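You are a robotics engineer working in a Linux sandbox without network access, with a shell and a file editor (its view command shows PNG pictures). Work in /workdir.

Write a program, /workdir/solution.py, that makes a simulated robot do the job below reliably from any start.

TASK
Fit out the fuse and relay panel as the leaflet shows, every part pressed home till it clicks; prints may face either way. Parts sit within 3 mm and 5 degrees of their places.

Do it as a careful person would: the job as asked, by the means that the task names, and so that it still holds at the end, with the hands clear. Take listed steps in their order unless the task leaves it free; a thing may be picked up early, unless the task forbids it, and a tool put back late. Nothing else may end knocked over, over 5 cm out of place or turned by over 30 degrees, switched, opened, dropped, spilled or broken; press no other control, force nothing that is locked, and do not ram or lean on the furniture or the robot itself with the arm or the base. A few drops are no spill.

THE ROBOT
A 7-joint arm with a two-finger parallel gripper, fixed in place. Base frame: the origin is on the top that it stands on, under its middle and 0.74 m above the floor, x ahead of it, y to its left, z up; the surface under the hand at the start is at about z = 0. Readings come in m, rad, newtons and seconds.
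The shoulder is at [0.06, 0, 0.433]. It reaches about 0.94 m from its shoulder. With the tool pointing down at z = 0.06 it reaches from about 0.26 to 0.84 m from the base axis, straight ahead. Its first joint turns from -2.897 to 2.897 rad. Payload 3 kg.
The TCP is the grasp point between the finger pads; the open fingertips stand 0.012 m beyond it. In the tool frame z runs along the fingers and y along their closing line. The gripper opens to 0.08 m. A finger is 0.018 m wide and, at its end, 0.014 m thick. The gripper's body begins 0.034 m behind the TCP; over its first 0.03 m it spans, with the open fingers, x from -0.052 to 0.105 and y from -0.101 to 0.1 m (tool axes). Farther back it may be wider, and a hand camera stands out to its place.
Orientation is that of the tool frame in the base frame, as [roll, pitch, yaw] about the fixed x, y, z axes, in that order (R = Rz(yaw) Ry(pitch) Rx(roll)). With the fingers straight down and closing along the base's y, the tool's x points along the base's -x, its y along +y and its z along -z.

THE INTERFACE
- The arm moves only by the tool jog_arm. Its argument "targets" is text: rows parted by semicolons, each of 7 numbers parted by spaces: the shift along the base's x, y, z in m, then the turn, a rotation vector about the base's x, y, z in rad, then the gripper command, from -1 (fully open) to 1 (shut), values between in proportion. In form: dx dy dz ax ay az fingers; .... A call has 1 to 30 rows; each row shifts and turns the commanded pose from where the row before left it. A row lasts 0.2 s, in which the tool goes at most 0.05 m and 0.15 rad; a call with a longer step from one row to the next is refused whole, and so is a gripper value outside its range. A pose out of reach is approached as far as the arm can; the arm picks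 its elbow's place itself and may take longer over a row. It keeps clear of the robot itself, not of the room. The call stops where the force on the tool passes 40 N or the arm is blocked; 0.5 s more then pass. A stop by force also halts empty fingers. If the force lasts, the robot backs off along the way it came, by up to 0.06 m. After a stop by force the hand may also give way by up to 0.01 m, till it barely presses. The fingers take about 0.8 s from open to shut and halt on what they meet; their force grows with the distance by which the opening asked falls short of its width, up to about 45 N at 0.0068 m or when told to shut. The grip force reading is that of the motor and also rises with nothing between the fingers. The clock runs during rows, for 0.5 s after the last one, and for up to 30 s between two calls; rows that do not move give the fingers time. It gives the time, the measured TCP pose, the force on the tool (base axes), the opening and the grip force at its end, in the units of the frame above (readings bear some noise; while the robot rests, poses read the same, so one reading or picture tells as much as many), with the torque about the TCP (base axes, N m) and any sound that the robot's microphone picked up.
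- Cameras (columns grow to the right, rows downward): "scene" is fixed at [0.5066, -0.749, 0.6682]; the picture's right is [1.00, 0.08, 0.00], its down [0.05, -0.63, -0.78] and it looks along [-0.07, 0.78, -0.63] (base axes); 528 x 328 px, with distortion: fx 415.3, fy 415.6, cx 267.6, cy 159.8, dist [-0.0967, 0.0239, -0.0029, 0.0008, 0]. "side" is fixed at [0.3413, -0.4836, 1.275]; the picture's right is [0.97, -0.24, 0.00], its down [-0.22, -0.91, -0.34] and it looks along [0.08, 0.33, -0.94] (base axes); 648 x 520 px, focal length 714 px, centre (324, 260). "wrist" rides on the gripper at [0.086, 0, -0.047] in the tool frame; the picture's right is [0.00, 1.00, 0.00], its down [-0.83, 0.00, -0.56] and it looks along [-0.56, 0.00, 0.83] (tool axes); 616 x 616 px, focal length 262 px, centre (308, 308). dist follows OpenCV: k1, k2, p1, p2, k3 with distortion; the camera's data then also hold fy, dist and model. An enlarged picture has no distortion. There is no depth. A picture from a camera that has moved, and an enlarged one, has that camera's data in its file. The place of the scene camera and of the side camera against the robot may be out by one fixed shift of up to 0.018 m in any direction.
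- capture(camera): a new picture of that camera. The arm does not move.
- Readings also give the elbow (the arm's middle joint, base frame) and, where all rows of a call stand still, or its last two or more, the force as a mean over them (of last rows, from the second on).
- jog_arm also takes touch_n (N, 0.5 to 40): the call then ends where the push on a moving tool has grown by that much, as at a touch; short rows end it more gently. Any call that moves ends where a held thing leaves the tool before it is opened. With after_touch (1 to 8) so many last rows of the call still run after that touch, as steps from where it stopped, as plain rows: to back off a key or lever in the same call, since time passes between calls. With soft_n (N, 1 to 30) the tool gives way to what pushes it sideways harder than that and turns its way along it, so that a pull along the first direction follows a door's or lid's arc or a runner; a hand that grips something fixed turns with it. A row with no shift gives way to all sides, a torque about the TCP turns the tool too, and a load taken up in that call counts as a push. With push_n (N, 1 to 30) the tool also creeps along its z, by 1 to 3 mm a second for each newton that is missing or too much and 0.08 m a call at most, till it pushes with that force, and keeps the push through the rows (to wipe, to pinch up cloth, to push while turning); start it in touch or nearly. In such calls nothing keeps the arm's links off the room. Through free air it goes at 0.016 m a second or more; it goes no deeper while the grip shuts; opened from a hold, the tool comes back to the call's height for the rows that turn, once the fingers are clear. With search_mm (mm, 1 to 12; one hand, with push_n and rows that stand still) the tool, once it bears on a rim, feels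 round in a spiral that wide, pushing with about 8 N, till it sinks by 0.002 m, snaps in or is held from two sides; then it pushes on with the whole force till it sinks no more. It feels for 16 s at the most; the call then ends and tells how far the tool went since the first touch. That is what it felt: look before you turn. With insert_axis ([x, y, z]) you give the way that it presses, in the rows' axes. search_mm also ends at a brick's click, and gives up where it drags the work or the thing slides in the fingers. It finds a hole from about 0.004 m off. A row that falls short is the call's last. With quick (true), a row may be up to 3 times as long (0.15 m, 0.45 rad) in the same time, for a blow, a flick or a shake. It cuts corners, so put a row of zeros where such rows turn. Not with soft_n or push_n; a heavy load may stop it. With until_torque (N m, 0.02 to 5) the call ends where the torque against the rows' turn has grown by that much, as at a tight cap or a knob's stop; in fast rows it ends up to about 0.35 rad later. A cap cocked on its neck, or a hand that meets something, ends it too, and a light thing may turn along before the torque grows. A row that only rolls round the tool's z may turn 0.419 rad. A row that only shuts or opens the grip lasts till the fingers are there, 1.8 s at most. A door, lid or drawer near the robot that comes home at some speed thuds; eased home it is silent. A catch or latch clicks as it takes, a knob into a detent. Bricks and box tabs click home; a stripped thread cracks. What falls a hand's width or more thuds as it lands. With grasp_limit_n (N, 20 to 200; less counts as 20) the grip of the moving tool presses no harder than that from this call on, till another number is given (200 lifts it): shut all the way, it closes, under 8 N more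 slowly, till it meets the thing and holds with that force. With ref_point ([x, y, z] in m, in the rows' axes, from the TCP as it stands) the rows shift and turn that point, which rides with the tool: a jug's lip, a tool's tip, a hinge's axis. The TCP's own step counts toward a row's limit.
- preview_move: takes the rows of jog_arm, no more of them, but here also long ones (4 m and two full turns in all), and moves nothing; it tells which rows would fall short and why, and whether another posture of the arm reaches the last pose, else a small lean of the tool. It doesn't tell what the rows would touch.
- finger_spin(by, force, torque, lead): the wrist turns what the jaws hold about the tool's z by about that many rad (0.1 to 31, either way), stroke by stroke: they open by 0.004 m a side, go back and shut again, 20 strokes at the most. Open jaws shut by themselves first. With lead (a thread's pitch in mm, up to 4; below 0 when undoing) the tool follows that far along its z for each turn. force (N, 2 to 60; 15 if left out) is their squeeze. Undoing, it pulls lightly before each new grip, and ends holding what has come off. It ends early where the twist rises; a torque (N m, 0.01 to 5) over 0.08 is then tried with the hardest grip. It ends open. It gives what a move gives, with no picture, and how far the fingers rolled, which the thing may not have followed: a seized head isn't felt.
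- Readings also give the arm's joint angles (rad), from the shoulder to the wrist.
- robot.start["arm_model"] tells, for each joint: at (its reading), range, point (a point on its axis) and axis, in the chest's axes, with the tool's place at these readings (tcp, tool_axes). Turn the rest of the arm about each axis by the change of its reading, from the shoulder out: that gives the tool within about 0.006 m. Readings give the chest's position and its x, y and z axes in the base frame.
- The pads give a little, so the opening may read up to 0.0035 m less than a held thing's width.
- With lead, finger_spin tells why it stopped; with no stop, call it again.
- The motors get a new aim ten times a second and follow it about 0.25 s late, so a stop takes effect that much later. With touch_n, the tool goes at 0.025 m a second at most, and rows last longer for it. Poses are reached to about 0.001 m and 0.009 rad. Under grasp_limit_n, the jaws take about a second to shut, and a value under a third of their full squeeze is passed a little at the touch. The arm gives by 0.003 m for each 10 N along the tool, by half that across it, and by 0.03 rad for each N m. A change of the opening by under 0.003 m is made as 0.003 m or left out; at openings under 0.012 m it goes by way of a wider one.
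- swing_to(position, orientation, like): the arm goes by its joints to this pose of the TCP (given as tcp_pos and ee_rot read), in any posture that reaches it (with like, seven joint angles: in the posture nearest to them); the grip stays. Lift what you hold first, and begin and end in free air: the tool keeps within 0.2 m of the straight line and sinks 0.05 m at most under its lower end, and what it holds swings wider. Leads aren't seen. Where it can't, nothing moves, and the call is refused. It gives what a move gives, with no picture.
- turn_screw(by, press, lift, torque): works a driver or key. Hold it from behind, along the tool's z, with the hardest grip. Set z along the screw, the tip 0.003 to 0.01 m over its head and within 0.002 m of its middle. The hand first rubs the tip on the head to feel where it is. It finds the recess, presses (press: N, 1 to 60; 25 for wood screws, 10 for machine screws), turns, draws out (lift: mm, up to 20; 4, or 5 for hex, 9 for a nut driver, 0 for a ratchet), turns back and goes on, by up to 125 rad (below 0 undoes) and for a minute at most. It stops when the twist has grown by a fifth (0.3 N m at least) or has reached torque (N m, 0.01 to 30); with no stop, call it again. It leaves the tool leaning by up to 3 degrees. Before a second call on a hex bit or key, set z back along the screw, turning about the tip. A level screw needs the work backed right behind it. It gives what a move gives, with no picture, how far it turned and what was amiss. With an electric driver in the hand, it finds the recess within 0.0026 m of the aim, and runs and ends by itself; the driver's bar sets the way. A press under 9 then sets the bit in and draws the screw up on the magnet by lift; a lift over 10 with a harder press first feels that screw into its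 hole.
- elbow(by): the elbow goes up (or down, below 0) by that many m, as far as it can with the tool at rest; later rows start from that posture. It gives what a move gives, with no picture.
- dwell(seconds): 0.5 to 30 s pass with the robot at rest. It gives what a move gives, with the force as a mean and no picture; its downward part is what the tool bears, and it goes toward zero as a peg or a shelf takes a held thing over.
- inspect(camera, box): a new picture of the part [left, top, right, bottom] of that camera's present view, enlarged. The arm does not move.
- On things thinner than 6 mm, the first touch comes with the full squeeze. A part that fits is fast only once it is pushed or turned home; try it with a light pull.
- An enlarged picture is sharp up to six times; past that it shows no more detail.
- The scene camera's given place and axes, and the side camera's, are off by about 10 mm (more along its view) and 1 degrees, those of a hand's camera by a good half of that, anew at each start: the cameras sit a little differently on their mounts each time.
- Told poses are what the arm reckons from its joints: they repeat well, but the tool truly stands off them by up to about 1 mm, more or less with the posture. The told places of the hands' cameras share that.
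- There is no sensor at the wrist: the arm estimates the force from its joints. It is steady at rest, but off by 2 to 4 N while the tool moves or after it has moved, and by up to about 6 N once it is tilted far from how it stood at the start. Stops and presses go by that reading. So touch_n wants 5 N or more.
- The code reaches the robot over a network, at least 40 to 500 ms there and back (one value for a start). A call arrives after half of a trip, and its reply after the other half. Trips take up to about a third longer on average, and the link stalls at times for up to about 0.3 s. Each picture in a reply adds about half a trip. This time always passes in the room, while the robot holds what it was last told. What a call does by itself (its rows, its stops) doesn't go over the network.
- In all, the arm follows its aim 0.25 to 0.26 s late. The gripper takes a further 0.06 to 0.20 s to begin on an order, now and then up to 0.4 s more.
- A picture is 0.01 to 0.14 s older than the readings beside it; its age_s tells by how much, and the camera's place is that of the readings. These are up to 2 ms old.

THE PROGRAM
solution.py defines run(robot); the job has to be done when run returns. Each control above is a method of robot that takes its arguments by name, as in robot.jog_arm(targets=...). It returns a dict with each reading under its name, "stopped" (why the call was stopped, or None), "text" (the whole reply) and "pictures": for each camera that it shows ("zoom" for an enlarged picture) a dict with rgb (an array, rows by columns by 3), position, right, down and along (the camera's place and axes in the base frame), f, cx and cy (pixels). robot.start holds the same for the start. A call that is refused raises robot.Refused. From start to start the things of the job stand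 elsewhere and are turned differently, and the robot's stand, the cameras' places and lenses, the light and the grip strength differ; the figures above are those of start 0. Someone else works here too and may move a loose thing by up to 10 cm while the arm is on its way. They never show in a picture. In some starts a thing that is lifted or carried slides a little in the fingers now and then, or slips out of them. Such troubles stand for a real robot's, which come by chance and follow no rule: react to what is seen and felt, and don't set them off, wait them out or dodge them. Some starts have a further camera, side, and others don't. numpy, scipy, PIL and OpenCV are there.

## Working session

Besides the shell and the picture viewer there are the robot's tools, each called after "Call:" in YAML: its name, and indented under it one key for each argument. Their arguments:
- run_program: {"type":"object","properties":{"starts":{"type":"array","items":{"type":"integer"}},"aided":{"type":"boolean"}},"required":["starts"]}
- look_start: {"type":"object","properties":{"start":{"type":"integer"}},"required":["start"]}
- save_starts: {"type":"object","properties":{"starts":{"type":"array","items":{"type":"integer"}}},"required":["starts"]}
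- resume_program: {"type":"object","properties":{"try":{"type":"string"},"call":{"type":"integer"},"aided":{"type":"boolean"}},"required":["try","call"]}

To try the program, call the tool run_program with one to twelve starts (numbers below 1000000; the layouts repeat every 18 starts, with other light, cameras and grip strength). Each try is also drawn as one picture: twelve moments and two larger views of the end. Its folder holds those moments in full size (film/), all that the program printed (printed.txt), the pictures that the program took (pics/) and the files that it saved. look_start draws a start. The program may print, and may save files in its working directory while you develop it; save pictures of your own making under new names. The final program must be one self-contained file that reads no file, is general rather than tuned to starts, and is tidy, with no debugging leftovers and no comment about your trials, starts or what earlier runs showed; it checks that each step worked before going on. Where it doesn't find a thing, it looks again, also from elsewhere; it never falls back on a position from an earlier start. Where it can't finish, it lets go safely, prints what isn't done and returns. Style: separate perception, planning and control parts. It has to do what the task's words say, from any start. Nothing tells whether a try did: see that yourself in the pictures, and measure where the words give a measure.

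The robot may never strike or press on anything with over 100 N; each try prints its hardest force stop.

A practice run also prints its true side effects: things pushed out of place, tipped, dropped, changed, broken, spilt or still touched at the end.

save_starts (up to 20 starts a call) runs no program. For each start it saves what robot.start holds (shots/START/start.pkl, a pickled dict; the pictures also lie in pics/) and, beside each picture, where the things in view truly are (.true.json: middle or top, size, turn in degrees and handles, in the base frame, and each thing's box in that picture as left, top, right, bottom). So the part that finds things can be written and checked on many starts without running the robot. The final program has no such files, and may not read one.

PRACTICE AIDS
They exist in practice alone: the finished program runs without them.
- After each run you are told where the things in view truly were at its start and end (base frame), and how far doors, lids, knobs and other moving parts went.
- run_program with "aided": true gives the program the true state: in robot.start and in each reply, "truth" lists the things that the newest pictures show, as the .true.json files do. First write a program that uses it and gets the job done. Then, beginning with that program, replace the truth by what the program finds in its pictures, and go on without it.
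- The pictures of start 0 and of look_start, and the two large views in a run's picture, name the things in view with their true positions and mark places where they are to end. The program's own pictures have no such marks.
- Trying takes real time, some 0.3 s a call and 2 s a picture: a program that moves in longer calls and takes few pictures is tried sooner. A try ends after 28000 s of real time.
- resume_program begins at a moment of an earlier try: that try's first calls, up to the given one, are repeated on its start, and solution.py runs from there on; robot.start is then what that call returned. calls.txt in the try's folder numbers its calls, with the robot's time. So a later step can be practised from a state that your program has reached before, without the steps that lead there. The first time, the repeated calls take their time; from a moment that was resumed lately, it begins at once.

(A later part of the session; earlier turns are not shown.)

```bash
cd /workdir; cat dev/src/20_kit.py dev/src/40_bench.py dev/src/50_arm.py
```

```text
# ======================================================================================
# The kit. The panel's frame lies on the table under its middle; x runs along the fuse
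# row toward the test port and y toward the relay row.
# ======================================================================================

DECK = 35 * MM

# The white words on the panel: where their ink is centred, and its spread along x and y.
LABELS = np.array([
    (-72.45, 11.56, 5.34, 1.16), (-33.93, 11.46, 4.31, 1.04), (5.98, 8.34, 5.76, 1.11),
    (58.80, 10.49, 8.08, 1.17), (51.65, -33.05, 5.50, 1.23), (78.74, -33.81, 3.96, 1.22),
    (-73.12, -46.43, 2.54, 1.98), (-54.18, -45.81, 2.00, 2.09), (-35.21, -46.12, 2.53, 2.07),
    (-16.29, -46.25, 2.66, 2.05), (2.89, -46.25, 2.86, 2.03), (21.67, -46.18, 2.96, 2.00)]) * MM

PANEL = Boxes.spanning(
    (-111.5, 111.5, -62, 62, 0, 8), (-93.7, 93.7, -51.8, 51.8, 0, 35), (-82.5, 31.5, -36, -10, 0, 37.3),
    (-87, -57, 15, 41, 0, 45.5), (-49, -19, 15, 41, 0, 45.5), (-10, 22, 12, 44, 0, 45.5),
    (33, 85, 14, 42, 0, 45.5), (40, 64, -29.5, -10.5, 0, 45.5),
    (94, 110, -42, 58, 0, 22), (56, 100, 50, 67, 0, 28),
    *[(x - 5, x + 5, y - 5, y + 5, 0, 13) for x in (-104, 104) for y in (-54, 54)])

# The leaflet's frame lies under the middle of its foot.
PAGE = Shape([apply(turn(-X * 29 * DEG), cuboid(421, 2, 3, 304, y=1))], (), 12 * MM)
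LEAFLET = Boxes.spanning((-213, 213, -2, 170, 0, 306)).at(turn(-X * 29 * DEG))

BOARDS = [Shape([cuboid(170, 140, 0, 8)] + [cuboid(*size, 7.5, height, *place) for size, place in holders], (), 6 * MM)
          for height, holders in (
              (17, [((11.5, 23.3), (x, y)) for x in (-55, 0, 55) for y in (-1, -45)]),
              (19, [((47.6, 23.6), (-40, 36)), ((27.6, 27.6), (50, 36)), ((15.5, 15.5), (8, 0)),
                    ((25.6, 21.6), (-55, -42)), ((19.6, 14.6), (0, -42)), ((25.6, 21.6), (55, -42))]))]


class Kind:
    """A part of the kit. Its frame lies where its pins leave it, with z toward its head.

    It meets its socket at the height entry over its home, and is let go at the height proud.
    """

    def __init__(self, name, shape, hue, home, entry, proud, faintest):
        self.name, self.shape, self.hue, self.faintest = name, shape, np.array(hue), faintest
        self.entry, self.proud = entry * MM, proud * MM
        self.home = flat_pose(home[0] * MM, home[1] * MM, home[3] * DEG, home[2] * MM)


def block(width, depth, height, blades, bevel=1.0):
    """A relay or the like, with blades at these places across its depth."""
    return Shape([bevelled(width, depth, 0, height, bevel)], [blade(6.3, 9, 0, y) for y in blades], 2.5 * MM)


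FUSE = Shape([bevelled(19.1, 5, 9.7, 12.5, 0.5), bevelled(18.4, 4.2, 0, 10.2, 0.5)],
             [blade(5.3, 6.5, x, 0) for x in (-4.65, 4.65)], 1.6 * MM)
RELAY = block(24, 20, 28, (-4.8, 4.8))
BUNG = Shape([turned((8.5, 0), (8.5, 11.1), (7, 13.3)), turned((4.5, 0), (4.5, -6.5), (3.3, -8))], (), 1.5 * MM)
COVER = Shape([cuboid(121, 33, 0, 20)], (), 4 * MM)

# In the order of the leaflet's steps, the fuses of each step from the middle of the row outward,
# which leaves the leaning hand room. A hue is log(red / green) and log(blue / green), less the table's.
KIT = [
    Kind('20 A fuse', FUSE, (0.2, -2.0), (-35, -23, 36.2, 90), 7.6, 4, 0.28),
    Kind('10 A fuse', FUSE, (1.41, -0.01), (-54, -23, 36.2, 90), 7.6, 4, 0.28),
    Kind('5 A fuse', FUSE, (0.08, -0.16), (-73, -23, 36.2, 90), 7.6, 4, 0.28),
    Kind('15 A fuse', FUSE, (-0.68, 0.84), (-16, -23, 36.2, 90), 7.6, 4, 0.28),
    Kind('7.5 A fuse', FUSE, (0.38, -0.35), (3, -23, 36.2, 90), 7.6, 4, 0.28),
    Kind('30 A fuse', FUSE, (-1.01, -0.49), (22, -23, 36.2, 90), 7.6, 4, 0.28),
    Kind('fuse cover', COVER, (-0.08, 0.11), (-25.5, -23, 35, 0), 14, 1, 0.07),
    Kind('starter relay', RELAY, (0.77, -0.97), (-72, 28, 35, 0), 10.5, 5, 0.2),
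    Kind('lamp relay', RELAY, (-0.06, 0.14), (-34, 28, 35, 0), 10.5, 5, 0.13),
    Kind('flasher unit', block(26, 26, 34, (-5.8, 5.8), 1.5), (-0.02, 0.08), (6, 28, 35, 0), 10.5, 5, 0.13),
    Kind('ignition unit', block(46, 22, 42, (-4.6, 0, 4.6)), (-0.6, 0.81), (59, 28, 35, 0), 10.5, 5, 0.22),
    Kind('diode block', block(18, 13, 26, (-2.85, 2.85)), (-0.95, -0.47), (52, -20, 35, 0), 10.5, 5, 0.22),
    Kind('test port bung', BUNG, (1.2, 0.02), (79, -20, 35, 0), 8, 4, 0.25)]
GREY = np.array([-0.06, 0.14])


def middle(shape, frame):
    return frame[..., :3, :3] @ shape.middle + frame[..., :3, 3]


def moved(shape, frame, move):
    """A shape's pose after a move about its middle, in its own axes."""
    return nudged(frame @ pose(shape.middle), move) @ pose(-shape.middle)


def squared(shape, frame):
    """The same pose, with a round part rolled so that its x is level."""
    return frame @ turn(Z * (heading(frame[2, :2]) - np.pi / 2)) if shape is BUNG else frame


def underside(shape, frame):
    return apply(frame, shape.corners)[:, 2].min()


def lowered(shape, frame, floor):
    return pose(Z * (floor - underside(shape, frame))) @ frame


def laid(shape, frame, floor):
    """The pose nearest to a given one at which a shape rests on a level floor."""
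    frame = squared(shape, frame)
    up = frame[2, :3]
    face = np.sign(up) * (np.arange(3) == np.abs(up).argmax())
    if shape is FUSE and face[1]:
        face = face + 0.042 * Z
    return lowered(shape, moved(shape, frame, [0, 0, 0, *swing_between(face, up)]), floor)
# ======================================================================================
# What is known of the bench
# ======================================================================================

class Bench:
    """Where things stand, in the base frame."""

    def __init__(self, panel):
        self.panel = panel
        self.table = None
        self.leaflet = None
        self.boards = {}
        self.parts = {}
        self.fitted = []

    def cleared(self):
        """The same bench without the loose parts."""
        bench = copy.copy(self)
        bench.parts = {kind: self.parts[kind] for kind in self.fitted}
        return bench

    def place(self, x, y, z=0.0):
        return apply(self.panel, np.array([[x, y, z]]))[0]

    def home(self, kind):
        return self.panel @ kind.home

    def depth(self):
        """How far behind the panel the bench may be used: as far as the leaflet's prop."""
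        return 0.3 if self.leaflet is None else apply(inv(self.panel), self.leaflet[None, :3, 3])[0, 1] + 0.19

    def screens(self):
        """The things that stand high enough to hide parts."""
        return STAND + (Boxes() if self.leaflet is None else LEAFLET.at(self.leaflet))

    def fixtures(self):
        return sum((BOARDS[n].solid.at(frame) for n, frame in self.boards.items()), PANEL.at(self.panel))

    def loose(self, *without):
        return sum((kind.shape.solid.at(frame) for kind, frame in self.parts.items() if kind not in without), Boxes())

    def room(self):
        """The top, and what the arm keeps out of: the back, the space over it and the unsurveyed corners."""
        back = self.depth() / MM
        return Boxes.spanning((-2000, 2000, -2000, 2000, -100, 0), (-2000, 2000, back, 1000, 0, 1500),
                              (-2000, 2000, back - 150, 1000, 560, 1500),
                              (-2000, -445, 262, 1000, 0, 230), (445, 2000, 262, 1000, 0, 230)).at(self.panel)

    def obstacles(self, *without):
        return self.room() + self.screens() + self.fixtures() + self.loose(*without)
# ======================================================================================
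# Planning: the arm
# ======================================================================================

PALM = (Boxes.spanning((-21, 21, -102, 102, -60, -34), (-33, 33, -104, 104, -108, -42),
                       (-52, -20, -40, 40, -100, -45))
        + Boxes.spanning((-15, 15, -18, 18, -14, 14)).at(pose((0.091, 0, -0.0635)) @ turn(-Y * 34 * DEG))
        + Boxes.spanning((20, 85, -10, 10, -105, -62)))
STAND = Boxes.spanning((-200, 149, -135, 218, 66, 104), (-130, 110, -90, 150, 0, 66),
                       (-90, 140, -100, 100, 100, 240), (-20, 135, -75, 75, 240, 400))


def fingers(opening, shut_to=None):
    """The fingers at an opening, or all that they sweep as they close to shut_to."""
    outer, inner = opening / 2 / MM, (opening if shut_to is None else shut_to) / 2 / MM
    steps = ((9, 14.3, -6, 12), (9, 18.5, -13, -6), (10, 23, -20, -13), (11, 31, -34, -20))
    return Boxes.spanning(*[(-half, half, side * inner, side * (outer + thick), z0, z1)
                            for side in (-1, 1) for half, thick, z0, z1 in steps])


class Arm:
    """Kinematics of the arm, from the model that the robot gives of itself."""

    def __init__(self, start):
        model = start['arm_model']
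        chest = pose(start['chest position'], np.transpose(start['chest axes']))
        self.rest = np.array(model['at'])
        self.low, self.high = np.array(model['range']).T
        self.points = apply(chest, np.array(model['point']))
        self.axes = unit(np.array(model['axis']) @ chest[:3, :3].T)
        self.tool = chest @ pose(model['tcp'], Rotation.from_matrix(np.transpose(model['tool_axes'])).as_matrix())
        self.cross = np.cross(np.eye(3), self.axes[:, None])
        self.shoulder = self.points[1]
        elbow, wrist, flange = self.points[[3, 5, 6]]
        bend, fore, side, along = self.axes[3:]
        head = flange - along * ((flange - wrist) @ along)
        balls = [(2, elbow - bend * 0.05, 0.066), (3, elbow + bend * 0.05, 0.066),
                 (4, wrist - fore * 0.30, 0.06), (4, wrist - fore * 0.23, 0.06),
                 (4, wrist - fore * 0.17 + side * 0.045, 0.05), (4, wrist - fore * 0.12 + side * 0.08, 0.04),
                 (4, wrist - fore * 0.06 + side * 0.085, 0.045), (4, wrist + side * 0.07, 0.062),
                 (5, wrist, 0.06), (5, head - along * 0.035, 0.06), (5, head + along * 0.02, 0.058),
                 (6, head + along * 0.075, 0.058)]
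        self.ball_links, self.ball_centres, self.ball_radii = map(np.array, zip(*balls))

    def links(self, joints):
        """How each link has moved since the rest posture, for a stack of postures."""
        angle = (joints - self.rest)[..., None, None]
        spin = np.eye(3) + np.sin(angle) * self.cross + (1 - np.cos(angle)) * (self.cross @ self.cross)
        moves = pose(self.points - np.einsum('njab,jb->nja', spin, self.points), spin)
        for j in range(1, 7):
            moves[:, j] = moves[:, j - 1] @ moves[:, j]
        return moves

    def tools(self, joints):
        return self.links(np.atleast_2d(joints))[:, 6] @ self.tool

    def jacobians(self, joints):
        """The tool's poses, and how they change with the joints (turns weighted by a lever)."""
        moves = self.links(joints)
        tools = moves[:, 6] @ self.tool
        axes = np.einsum('njab,jb->nja', moves[..., :3, :3], self.axes)
        points = np.einsum('njab,jb->nja', moves[..., :3, :3], self.points) + moves[..., :3, 3]
        rows = np.concatenate([np.cross(axes, tools[:, None, :3, 3] - points), 0.25 * axes], axis=2)
        return tools, np.swapaxes(rows, 1, 2)

    def solve(self, goals, seeds, steps=12, swivel=None):
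        """Postures near the seeds that put the tool at the goals, and which of them do."""
        joints = np.array(seeds, float)
        for step in range(steps + 1):
            tools, jacobian = self.jacobians(joints)
            shift, spin = difference(goals, tools)
            error = np.concatenate([shift, 0.25 * spin], axis=1)
            if step == steps:
                break
            damping = 2e-5 + 0.1 * np.sum(error ** 2, axis=1)[:, None, None]
            wish = np.zeros_like(joints)
            if swivel is not None and step < steps - 6:
                wish[:, 2] = 0.3 * (swivel - joints[:, 2])
                wish += np.maximum(self.low + 0.35 - joints, 0) - np.maximum(joints - self.high + 0.35, 0)
                error -= np.einsum('nij,nj->ni', jacobian, wish)
            square = jacobian @ np.swapaxes(jacobian, 1, 2) + damping * np.eye(6)
            change = wish + np.einsum('nij,ni->nj', jacobian, np.linalg.solve(square, error[..., None])[..., 0])
            change *= 0.5 / np.maximum(np.abs(change).max(axis=1, keepdims=True), 0.5)
            joints = np.clip(joints + change, self.low + 0.04, self.high - 0.04)
        return joints, norm(error, axis=1) < 0.0005

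    def postures(self, goals):
        """Several elbow-up postures for each goal: the goal's index and the joints."""
        starts = ((0, 0, 0.5), (0.5, -1.3, 0.8), (-0.5, 1.3, 0.8), (0.3, 2.2, 0.7), (-0.3, -2.2, 0.7))
        index = np.repeat(np.arange(len(goals)), len(starts))
        wrists = goals[index, :3, 3] - 0.2 * goals[index, :3, 2] - self.shoulder
        reach = np.clip(norm(wrists[:, :2], axis=1), 0.3, 0.75)
        seeds = np.zeros((len(index), 7))
        seeds[:, [2, 4, 5]] = np.tile(starts, (len(goals), 1))
        seeds[:, 1], seeds[:, 3] = 2.4 * reach - 0.7, 3.7 - 3.2 * reach
        seeds[:, 0] = heading(wrists) - seeds[:, 2] * np.cos(seeds[:, 1])
        left = np.swapaxes(self.tools(seeds)[:, :3, :3], 1, 2) @ goals[index, :3, :3]
        middle = (self.low[6] + self.high[6]) / 2
        roll = np.arctan2(left[:, 1, 0] - left[:, 0, 1], left[:, 0, 0] + left[:, 1, 1])
        seeds[:, 6] = middle + wrapped(roll - middle)
        joints, reached = self.solve(goals[index], seeds, steps=26, swivel=seeds[:, 2].copy())
        return index[reached], joints[reached]

    def strain(self, joints):
        """How ill a posture is suited to fine moves."""
        slack = np.minimum(joints - self.low, self.high - joints)
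        weakest = np.linalg.svd(self.jacobians(joints)[1], compute_uv=False)[:, -1]
        return (np.sum(np.maximum(0.35 - slack, 0) ** 2, axis=1) * 30 + 0.4 * joints[:, 2] ** 2
                + 0.08 * joints[:, 4] ** 2 + np.maximum(0.07 - weakest, 0) * 30)

    def clearance(self, joints, obstacles):
        """The least gap between the obstacles and the links."""
        moves = self.links(joints)[:, self.ball_links]
        centres = np.einsum('nkab,kb->nka', moves[..., :3, :3], self.ball_centres) + moves[..., :3, 3]
        return (obstacles.distances(centres).min(axis=2) - self.ball_radii).min(axis=1)

    def route(self, start, goal, hand, obstacles):
        """Postures, a short way apart, that lead clear of the obstacles to the goal; or None."""
        def gaps(joints):
            return np.minimum(self.clearance(joints, obstacles), obstacles.clearance(hand, self.tools(joints)))

        def leg(a, b, spacing):
            return np.linspace(a, b, int(np.abs(b - a).max() / spacing) + 2)[1:]

        def clear(a, b):
            joints = leg(a, b, 0.04)
            tools = self.tools(joints)[:, :3, 3]
            wanted = [gap - 0.003 + 0.15 * norm(tools - end, axis=1) for gap, end in zip(end_gaps, ends)]
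            return np.all(gaps(joints) >= np.minimum(np.minimum(*wanted), 0.025))

        end_gaps, ends = gaps(np.array([start, goal])), self.tools([start, goal])[:, :3, 3]
        if clear(start, goal):
            return list(leg(start, goal, 1.0))
        chance = np.random.default_rng(0)
        for spread in (0.15, 0.3, 0.6, 1.0):
            share = chance.uniform(0.1, 0.9, (150, 1))
            vias = start + share * (goal - start) + chance.normal(0, spread, (150, 7))
            vias = np.clip(vias, self.low + 0.1, self.high - 0.1)
            vias = vias[gaps(vias) >= 0.025]
            for via in vias[np.argsort(norm(vias - start, axis=1) + norm(vias - goal, axis=1))][:30]:
                if clear(start, via) and clear(via, goal):
                    return list(leg(start, via, 1.0)) + list(leg(via, goal, 1.0))
        return None
```

```bash
cd /workdir; cat dev/src/55_views.py dev/src/60_holds.py
```

```text
# ======================================================================================
# Planning: postures and places to look from
# ======================================================================================

def best_posture(arm, goals, costs, hand, obstacles, joints_now, inertia=0.2, margin=0.02):
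    """The cheapest goal that the arm reaches with room to spare: the goal and the joints."""
    free = np.flatnonzero(obstacles.clearance(hand, goals) >= margin)
    free = free[np.argsort(costs[free])]
    for batch in np.array_split(free, len(free) // 80 + 1):
        if not len(batch):
            continue
        index, joints = arm.postures(goals[batch])
        if len(index):
            total = (costs[batch[index]] + 0.5 * arm.strain(joints) + inertia * norm(joints - joints_now, axis=1)
                     + np.where(arm.clearance(joints, obstacles) >= margin, 0, np.inf))
            if np.isfinite(total.min()):
                return goals[batch[index[total.argmin()]]], joints[total.argmin()]
    return None


def lookouts(place, toward, distance, mount, blockers, roll=None):
    """Tool poses from which the camera sees a place, clear of the fingers, and their costs.

    The wish is a camera at that distance in the direction toward, seen from the place.
    """
    goals, costs = [], []
    around = np.arange(8) * np.pi / 4
    leans = [(0, 0)] + [(lean * DEG, side) for lean in (12, 25, 40) for side in around]
    rolls = np.arange(12) * np.pi / 6
    aside = unit(np.cross(toward, X if abs(toward[0]) < 0.9 else Y))
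    for lean, side in leans:
        ray = -Rotation.from_rotvec(lean * Rotation.from_rotvec(toward * side).apply(aside)).apply(toward)
        screened = blockers.grown(0.008).block((place - ray * 0.04)[None], -ray[None])[0]
        ups = np.stack([np.cos(rolls), np.sin(rolls), 0 * rolls], axis=1)
        rights = unit(np.cross(ups, ray))
        axes = np.stack([rights, np.cross(ray, rights), np.broadcast_to(ray, rights.shape)], axis=2)
        for stretch in (1, 1.35):
            cameras = pose(place - ray * distance * stretch, axes) @ turn(-X * 17 * DEG)
            goals.append(cameras @ inv(mount))
            unwished = 0 * rolls if roll is None else 0.8 * np.abs(wrapped(rolls - roll))
            costs.append(3 * lean + 2 * (stretch - 1) + 4 * screened + unwished + 0.5 * (1 + goals[-1][:, 2, 2]))
    return np.concatenate(goals), np.concatenate(costs)
# ======================================================================================
# Planning: how to take a part and where to put it
# ======================================================================================

PAD_STEP = 0.75 * MM
PAD = np.array([(x + 0.5, 0, z + 0.5) for x in range(-12, 12) for z in range(-8, 16)]) * PAD_STEP
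TIP_HEIGHTS = np.array([0.8, 1.6, 3, 4.5, 6, 9, 13, 19, 27]) * MM
MARGIN = 0.6 * MM
LET_GO = 4 * MM
HOVER = 0.11


def lean_of(tool):
    return np.arctan2(norm(tool[:2, 2]), -tool[2, 2])


def hand_at_work(opening, shut_to=None):
    return PALM.grown(np.array([[3], [3], [0.8], [3], [3]]) * MM) + fingers(opening, shut_to)


def grasps(shape, frame, closing, lean, step, heights):
    """Tool poses in a part's frame that close along one of its axes, and the cost of each.

    The tool comes from above, with its tips at the heights over the part's underside,
    and leans so that its camera rises.
    """
    down = unit(-frame[2, :3] * (1 - np.abs(closing)))
    ahead = np.cross(closing, down)
    axes = np.transpose([ahead * np.cos(lean) - down * np.sin(lean), closing, down * np.cos(lean) + ahead * np.sin(lean)])
    corners = shape.corners - shape.middle
    reach, bottom = min((corners @ ahead).max(), 25 * MM) + 15 * MM, (corners @ down).max()
    depths = bottom - heights[heights < np.ptp(corners @ down)] - 9 * MM * abs(np.sin(lean)) - 12 * MM * np.cos(lean)
    places = (np.arange(-reach, reach, step)[:, None, None] * ahead + depths[:, None] * down).reshape(-1, 3) + shape.middle
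    if closing[2]:
        places[:, 2] = (shape.corners[:, 2].min() + shape.corners[:, 2].max()) / 2
    pads = places[:, None] + PAD @ axes.T
    centre, halves = shape.bearing(closing)
    bears = np.all((np.abs(pads - centre) < halves) | (closing != 0), axis=2)
    area = bears.sum(axis=1) * PAD_STEP ** 2
    lever = np.abs(np.sum((pads - shape.middle) @ ahead * bears, axis=1)) / np.maximum(bears.sum(axis=1), 1)
    enough = area >= (0.55 * 4 * halves[0] * halves[1] if closing[2] else 8 * MM ** 2)
    costs = 12 * MM / np.sqrt(area + 1e-9) + 25 * lever
    return pose(places[enough], axes), costs[enough]


class Hold:
    """A grasp on a part: the tool's pose in the part's frame and where it takes it, and the part's goal."""

    def __init__(self, local, tool, width, opening, goal, cost):
        self.local, self.tool, self.width, self.opening, self.goal, self.cost = local, tool, width, opening, goal, cost
        self.take = self.leave = self.rest = self.held = None


class Approach:
    """A straight way to a pose of the tool, from a posture in free air."""

    def __init__(self, tool, hover, joints, cost):
        self.tool, self.hover, self.joints, self.cost = tool, hover, joints, cost
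        self.back = unit(hover[:3, 3] - tool[:3, 3])


def approaches(arm, tools, hand, obstacles, joints_now, upright=False):
    """The best approach to each of the tool poses, or None: from above or else along the tool."""
    found = [None] * len(tools)
    index, joints = arm.postures(tools)
    for extra, backs in ((0, Z + 0 * tools[:, :3, 2]), (0.5, -tools[:, :3, 2]))[:1 if upright else 2]:
        way = pose(backs[:, None] * np.array([0, 0.1, 0.25, 0.45, 0.7, 1])[:, None] * HOVER) @ tools[:, None]
        gaps = obstacles.clearance(hand, way.reshape(-1, 4, 4)).reshape(len(tools), -1)
        free = ((gaps.min(axis=1) > 0) & (gaps[:, -1] > 0.008))[index]
        if not free.any():
            continue
        lows = joints[free]
        highs, reached = arm.solve(way[index[free], -1], lows)
        reached &= np.minimum(arm.clearance(lows, obstacles), arm.clearance(highs, obstacles)) > 0.008
        costs = (extra + 0.5 * np.maximum(arm.strain(lows), arm.strain(highs))
                 + 0.1 * norm(highs - joints_now, axis=1) + 0.5 * np.maximum(np.abs(highs - lows).max(axis=1) - 0.5, 0))
        for n, high, cost in zip(index[free][reached], highs[reached], costs[reached]):
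            if found[n] is None or cost < found[n].cost:
                found[n] = Approach(tools[n], way[n, -1], high, cost)
    return found


def lies_well(shape, frame):
    """Whether a part rests on a face from which it can be fitted."""
    up = frame[2, :3]
    return up[2] > 0.9 if shape is COVER else abs(up[1]) > 0.9 if shape is FUSE else abs(up[2]) < 0.1


def releases(shape, frame, closing, floor):
    """Poses at which a part may be let go, each with the pose in which it then lies well.

    One that stands on end is also let go past its tipping point.
    """
    rests_ = [laid(shape, frame @ turn(closing * quarter * np.pi / 2), floor) for quarter in (0, 1, -1)]
    found = [(rest, rest) for rest in rests_ if lies_well(shape, rest)]
    upright = rests_[0]
    for axis in [] if lies_well(shape, upright) else np.concatenate([np.eye(3), -np.eye(3)]):
        fallen = laid(shape, upright @ turn(axis * np.pi / 2), floor)
        if lies_well(shape, fallen):
            tipping = np.arctan2(*(np.abs(one[2, :3]) @ shape.size for one in (fallen, upright)))
            for angle in tipping + np.array([5, 25]) * DEG:
                found.append((lowered(shape, upright @ turn(axis * angle), floor), fallen))
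    return found


class Planner:
    """Finds holds that the hand and the arm have room for, both where a part lies and at its goal."""

    def __init__(self, arm, bench, joints):
        self.arm, self.bench, self.joints = arm, bench, joints

    def holds(self, kind, frame, as_if, closing, leans, heights, step, goals, here, there):
        """The best hold for each lean and goal; as_if is the pose that the part takes as the fingers close."""
        shape, found = kind.shape, []
        width = np.ptp(apply(frame, shape.corners) @ as_if[:3, :3] @ closing)
        here = here.near(frame[:3, 3], 0.2)
        for lean in np.array(leans) * DEG:
            local, costs = grasps(shape, as_if, closing, lean, step, heights)
            if not len(local):
                continue
            wide, narrow = (here.clearance(hand_at_work(width + play, width), as_if @ local, 0.005) >= MARGIN
                            for play in (7 * MM, 4 * MM))
            costs = np.where(narrow & (shape.solid.clearance(PALM, local) > 3 * MM), costs + 0.4 * ~wide, np.inf)
            for goal in goals:
                if np.isfinite(costs.min()) and lean_of(goal @ local[0]) < 56 * DEG:
                    room = there.near(goal[:3, 3], 0.2).clearance(hand_at_work(width + LET_GO, width), goal @ local, 0.005)
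                    total = np.where(room < MARGIN, np.inf, costs)
                    n = total.argmin()
                    if np.isfinite(total[n]):
                        opening = width + (7 * MM if wide[n] else 4 * MM)
                        found.append(Hold(local[n], as_if @ local[n], width, opening, goal, total[n]))
        return found

    def reachable(self, holds, here):
        """Those of the holds that the arm can take, cheapest first."""
        for opening in {hold.opening for hold in holds}:
            some = [hold for hold in holds if hold.opening == opening]
            tools = np.array([hold.tool for hold in some])
            for hold, take in zip(some, approaches(self.arm, tools, hand_at_work(opening), here, self.joints)):
                hold.take = take
        return sorted((hold for hold in holds if hold.take), key=lambda hold: hold.cost + hold.take.cost)

    def fitting_holds(self, kind, frame, here):
        """Holds in which a part can be turned upright and started in its place."""
        shape, start, up = kind.shape, pose(Z * kind.proud) @ self.bench.home(kind), frame[2, :3]
        goals = [start @ turn(Z * yaw) for yaw in np.linspace(0, 2 * np.pi, 12 if shape is BUNG else 2, endpoint=False)]
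        there = self.bench.obstacles(kind)
        if up[2] > 0.9:
            holds = [hold for closing in (Y, -Y) for hold in self.holds(
                kind, frame, frame, closing, (-15, 0, 15, 30, 45), TIP_HEIGHTS[1:], 5 * MM, goals, here, there)]
            for hold in holds:
                hold.cost += 1.5 * lean_of(hold.local)
            return holds
        if not lies_well(shape, frame) or norm(difference(laid(shape, frame, 0), frame)[1]) > DEG:
            return []
        closing = np.cross(np.round(up), Z)
        return self.holds(kind, frame, frame, closing, (44, 47, 50, 52), TIP_HEIGHTS[:1], 0.5 * MM, goals, here, there)

    def fit(self, kind):
        """The best hold that takes a part to its place; or None."""
        here = self.bench.obstacles(kind)
        holds = self.reachable(self.fitting_holds(kind, self.bench.parts[kind], here), here)
        for hold in holds[:16]:
            hold.leave, = approaches(self.arm, (hold.goal @ hold.local)[None], hand_at_work(hold.width), here,
                                     hold.take.joints, upright=True)
        return min((hold for hold in holds if hold.leave), default=None,
                   key=lambda hold: hold.cost + hold.take.cost + hold.leave.cost)

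    def moving_holds(self, kind, frame, here, skews):
        """Holds in which a part can be laid on a bare table; the fingers may turn it a little as they close."""
        shape, table = kind.shape, self.bench.room()[:1]
        found = []
        for axis, skew in itertools.product(np.eye(3), skews):
            along = frame[:3, :3] @ axis
            if abs(along[2]) > 0.75 or np.ptp(shape.corners @ axis) > 0.07:
                continue
            slopes = {np.clip(np.arcsin(along[2]), -limit, limit).round(2) for limit in (25 * DEG, 10 * DEG, 0)}
            for slope, side in itertools.product(slopes, (1, -1)):
                wanted = turn(Z * (heading(along) + skew * DEG))[:3, :3] @ [np.cos(slope), 0, np.sin(slope)]
                twist = swing_between(axis, wanted @ frame[:3, :3])
                as_if = moved(shape, frame, [0, 0, 0, *twist])
                pairs = releases(shape, as_if, axis, self.bench.panel[2, 3] + MM)
                for hold in self.holds(kind, frame, as_if, side * axis, (-30, -15, 0, 15, 30, 42, 52), TIP_HEIGHTS, 2.5 * MM,
                                       [goal for goal, _ in pairs], here, table):
                    hold.rest = next(rest for goal, rest in pairs if goal is hold.goal)
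                    hold.cost += (1.5 * axis[2] + 4 * norm(twist) + 0.7 * lean_of(hold.tool)
                                  + 0.7 * lean_of(hold.goal @ hold.local) + (hold.rest is not hold.goal))
                    found.append(hold)
        return found

    def move(self, kind):
        """The best hold that takes a part to a free spot from which it can be fitted; or None."""
        frame, here = self.bench.parts[kind], self.bench.obstacles(kind)
        for skews in ((0,), (-15, 15), (-30, 30)):
            for hold in self.reachable(self.moving_holds(kind, frame, here, skews), here)[:6]:
                if self.choose_spot(kind, hold, here):
                    return hold
        return None

    def choose_spot(self, kind, hold, here):
        """Puts the goal of a hold where there is room to set the part down and to take it again."""
        shape, bench = kind.shape, self.bench
        goal, rest = (pose(-middle(shape, frame) * [1, 1, 0]) @ frame for frame in (hold.goal, hold.rest))
        rest = pose(-Z * MM) @ rest
        again = Planner(self.arm, bench.cleared(), self.joints).fitting_holds(kind, rest, bench.room()[:1])
        if not again:
            return False
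        again = min(again, key=lambda other: other.cost)
        places = np.array([bench.place(x, y) * [1, 1, 0] for x in np.arange(-0.3, 0.31, 0.05) for y in np.arange(-0.28, -0.1, 0.04)])
        spots = (pose(places)[:, None] @ turn(Z * np.arange(8)[:, None] * np.pi / 4)).reshape(-1, 4, 4)
        things = here[1:]
        hands = [(hand_at_work(hold.opening), spots @ goal @ hold.local), (hand_at_work(again.opening), spots @ again.tool)]
        room = np.min([things.clearance(shape.solid, spots @ rest) - 0.015] + [things.clearance(*hand) for hand in hands], axis=0)
        wrists = hands[1][1][:, :3, 3] - 0.2 * hands[1][1][:, :3, 2]
        costs = (8 * np.abs(norm(wrists[:, :2] - self.arm.shoulder[:2], axis=1) - 0.42)
                 + norm(spots[:, :2, 3] - hold.tool[:2, 3], axis=1)
                 + 0.3 * norm(difference(hands[0][1], hold.tool)[1], axis=1)
                 + 0.5 * norm(unit(hands[1][1][:, :2, 2] + 1e-9) - unit(spots[:, :2, 3]), axis=1))
        order = [n for n in np.argsort(costs) if room[n] > 0.01][:40]
        if not order:
            return False
        downs, ups = (approaches(self.arm, tools[order], hand, here, hold.take.joints, upright=True) for hand, tools in hands)
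        options = [(costs[n] + down.cost + up.cost, n, down) for n, down, up in zip(order, downs, ups) if down and up]
        if options:
            _, n, hold.leave = min(options)
            hold.goal, hold.rest = spots[n] @ goal, spots[n] @ rest
        return bool(options)

    def press(self, kind):
        """The approach of the shut fingertips to the top of a part that is home; or None."""
        top = self.bench.home(kind) @ pose(Z * (kind.shape.corners[:, 2].max() + 13.5 * MM))
        tools = top @ turn(Z * np.arange(4)[:, None] * np.pi / 2) @ turn(X * np.pi)
        ways = approaches(self.arm, tools, hand_at_work(0), self.bench.obstacles(kind), self.joints, upright=True)
        way = min(filter(None, ways), key=lambda one: one.cost, default=None)
        if way:
            way.tool = pose(-Z * 1.5 * MM) @ way.tool
        return way
```

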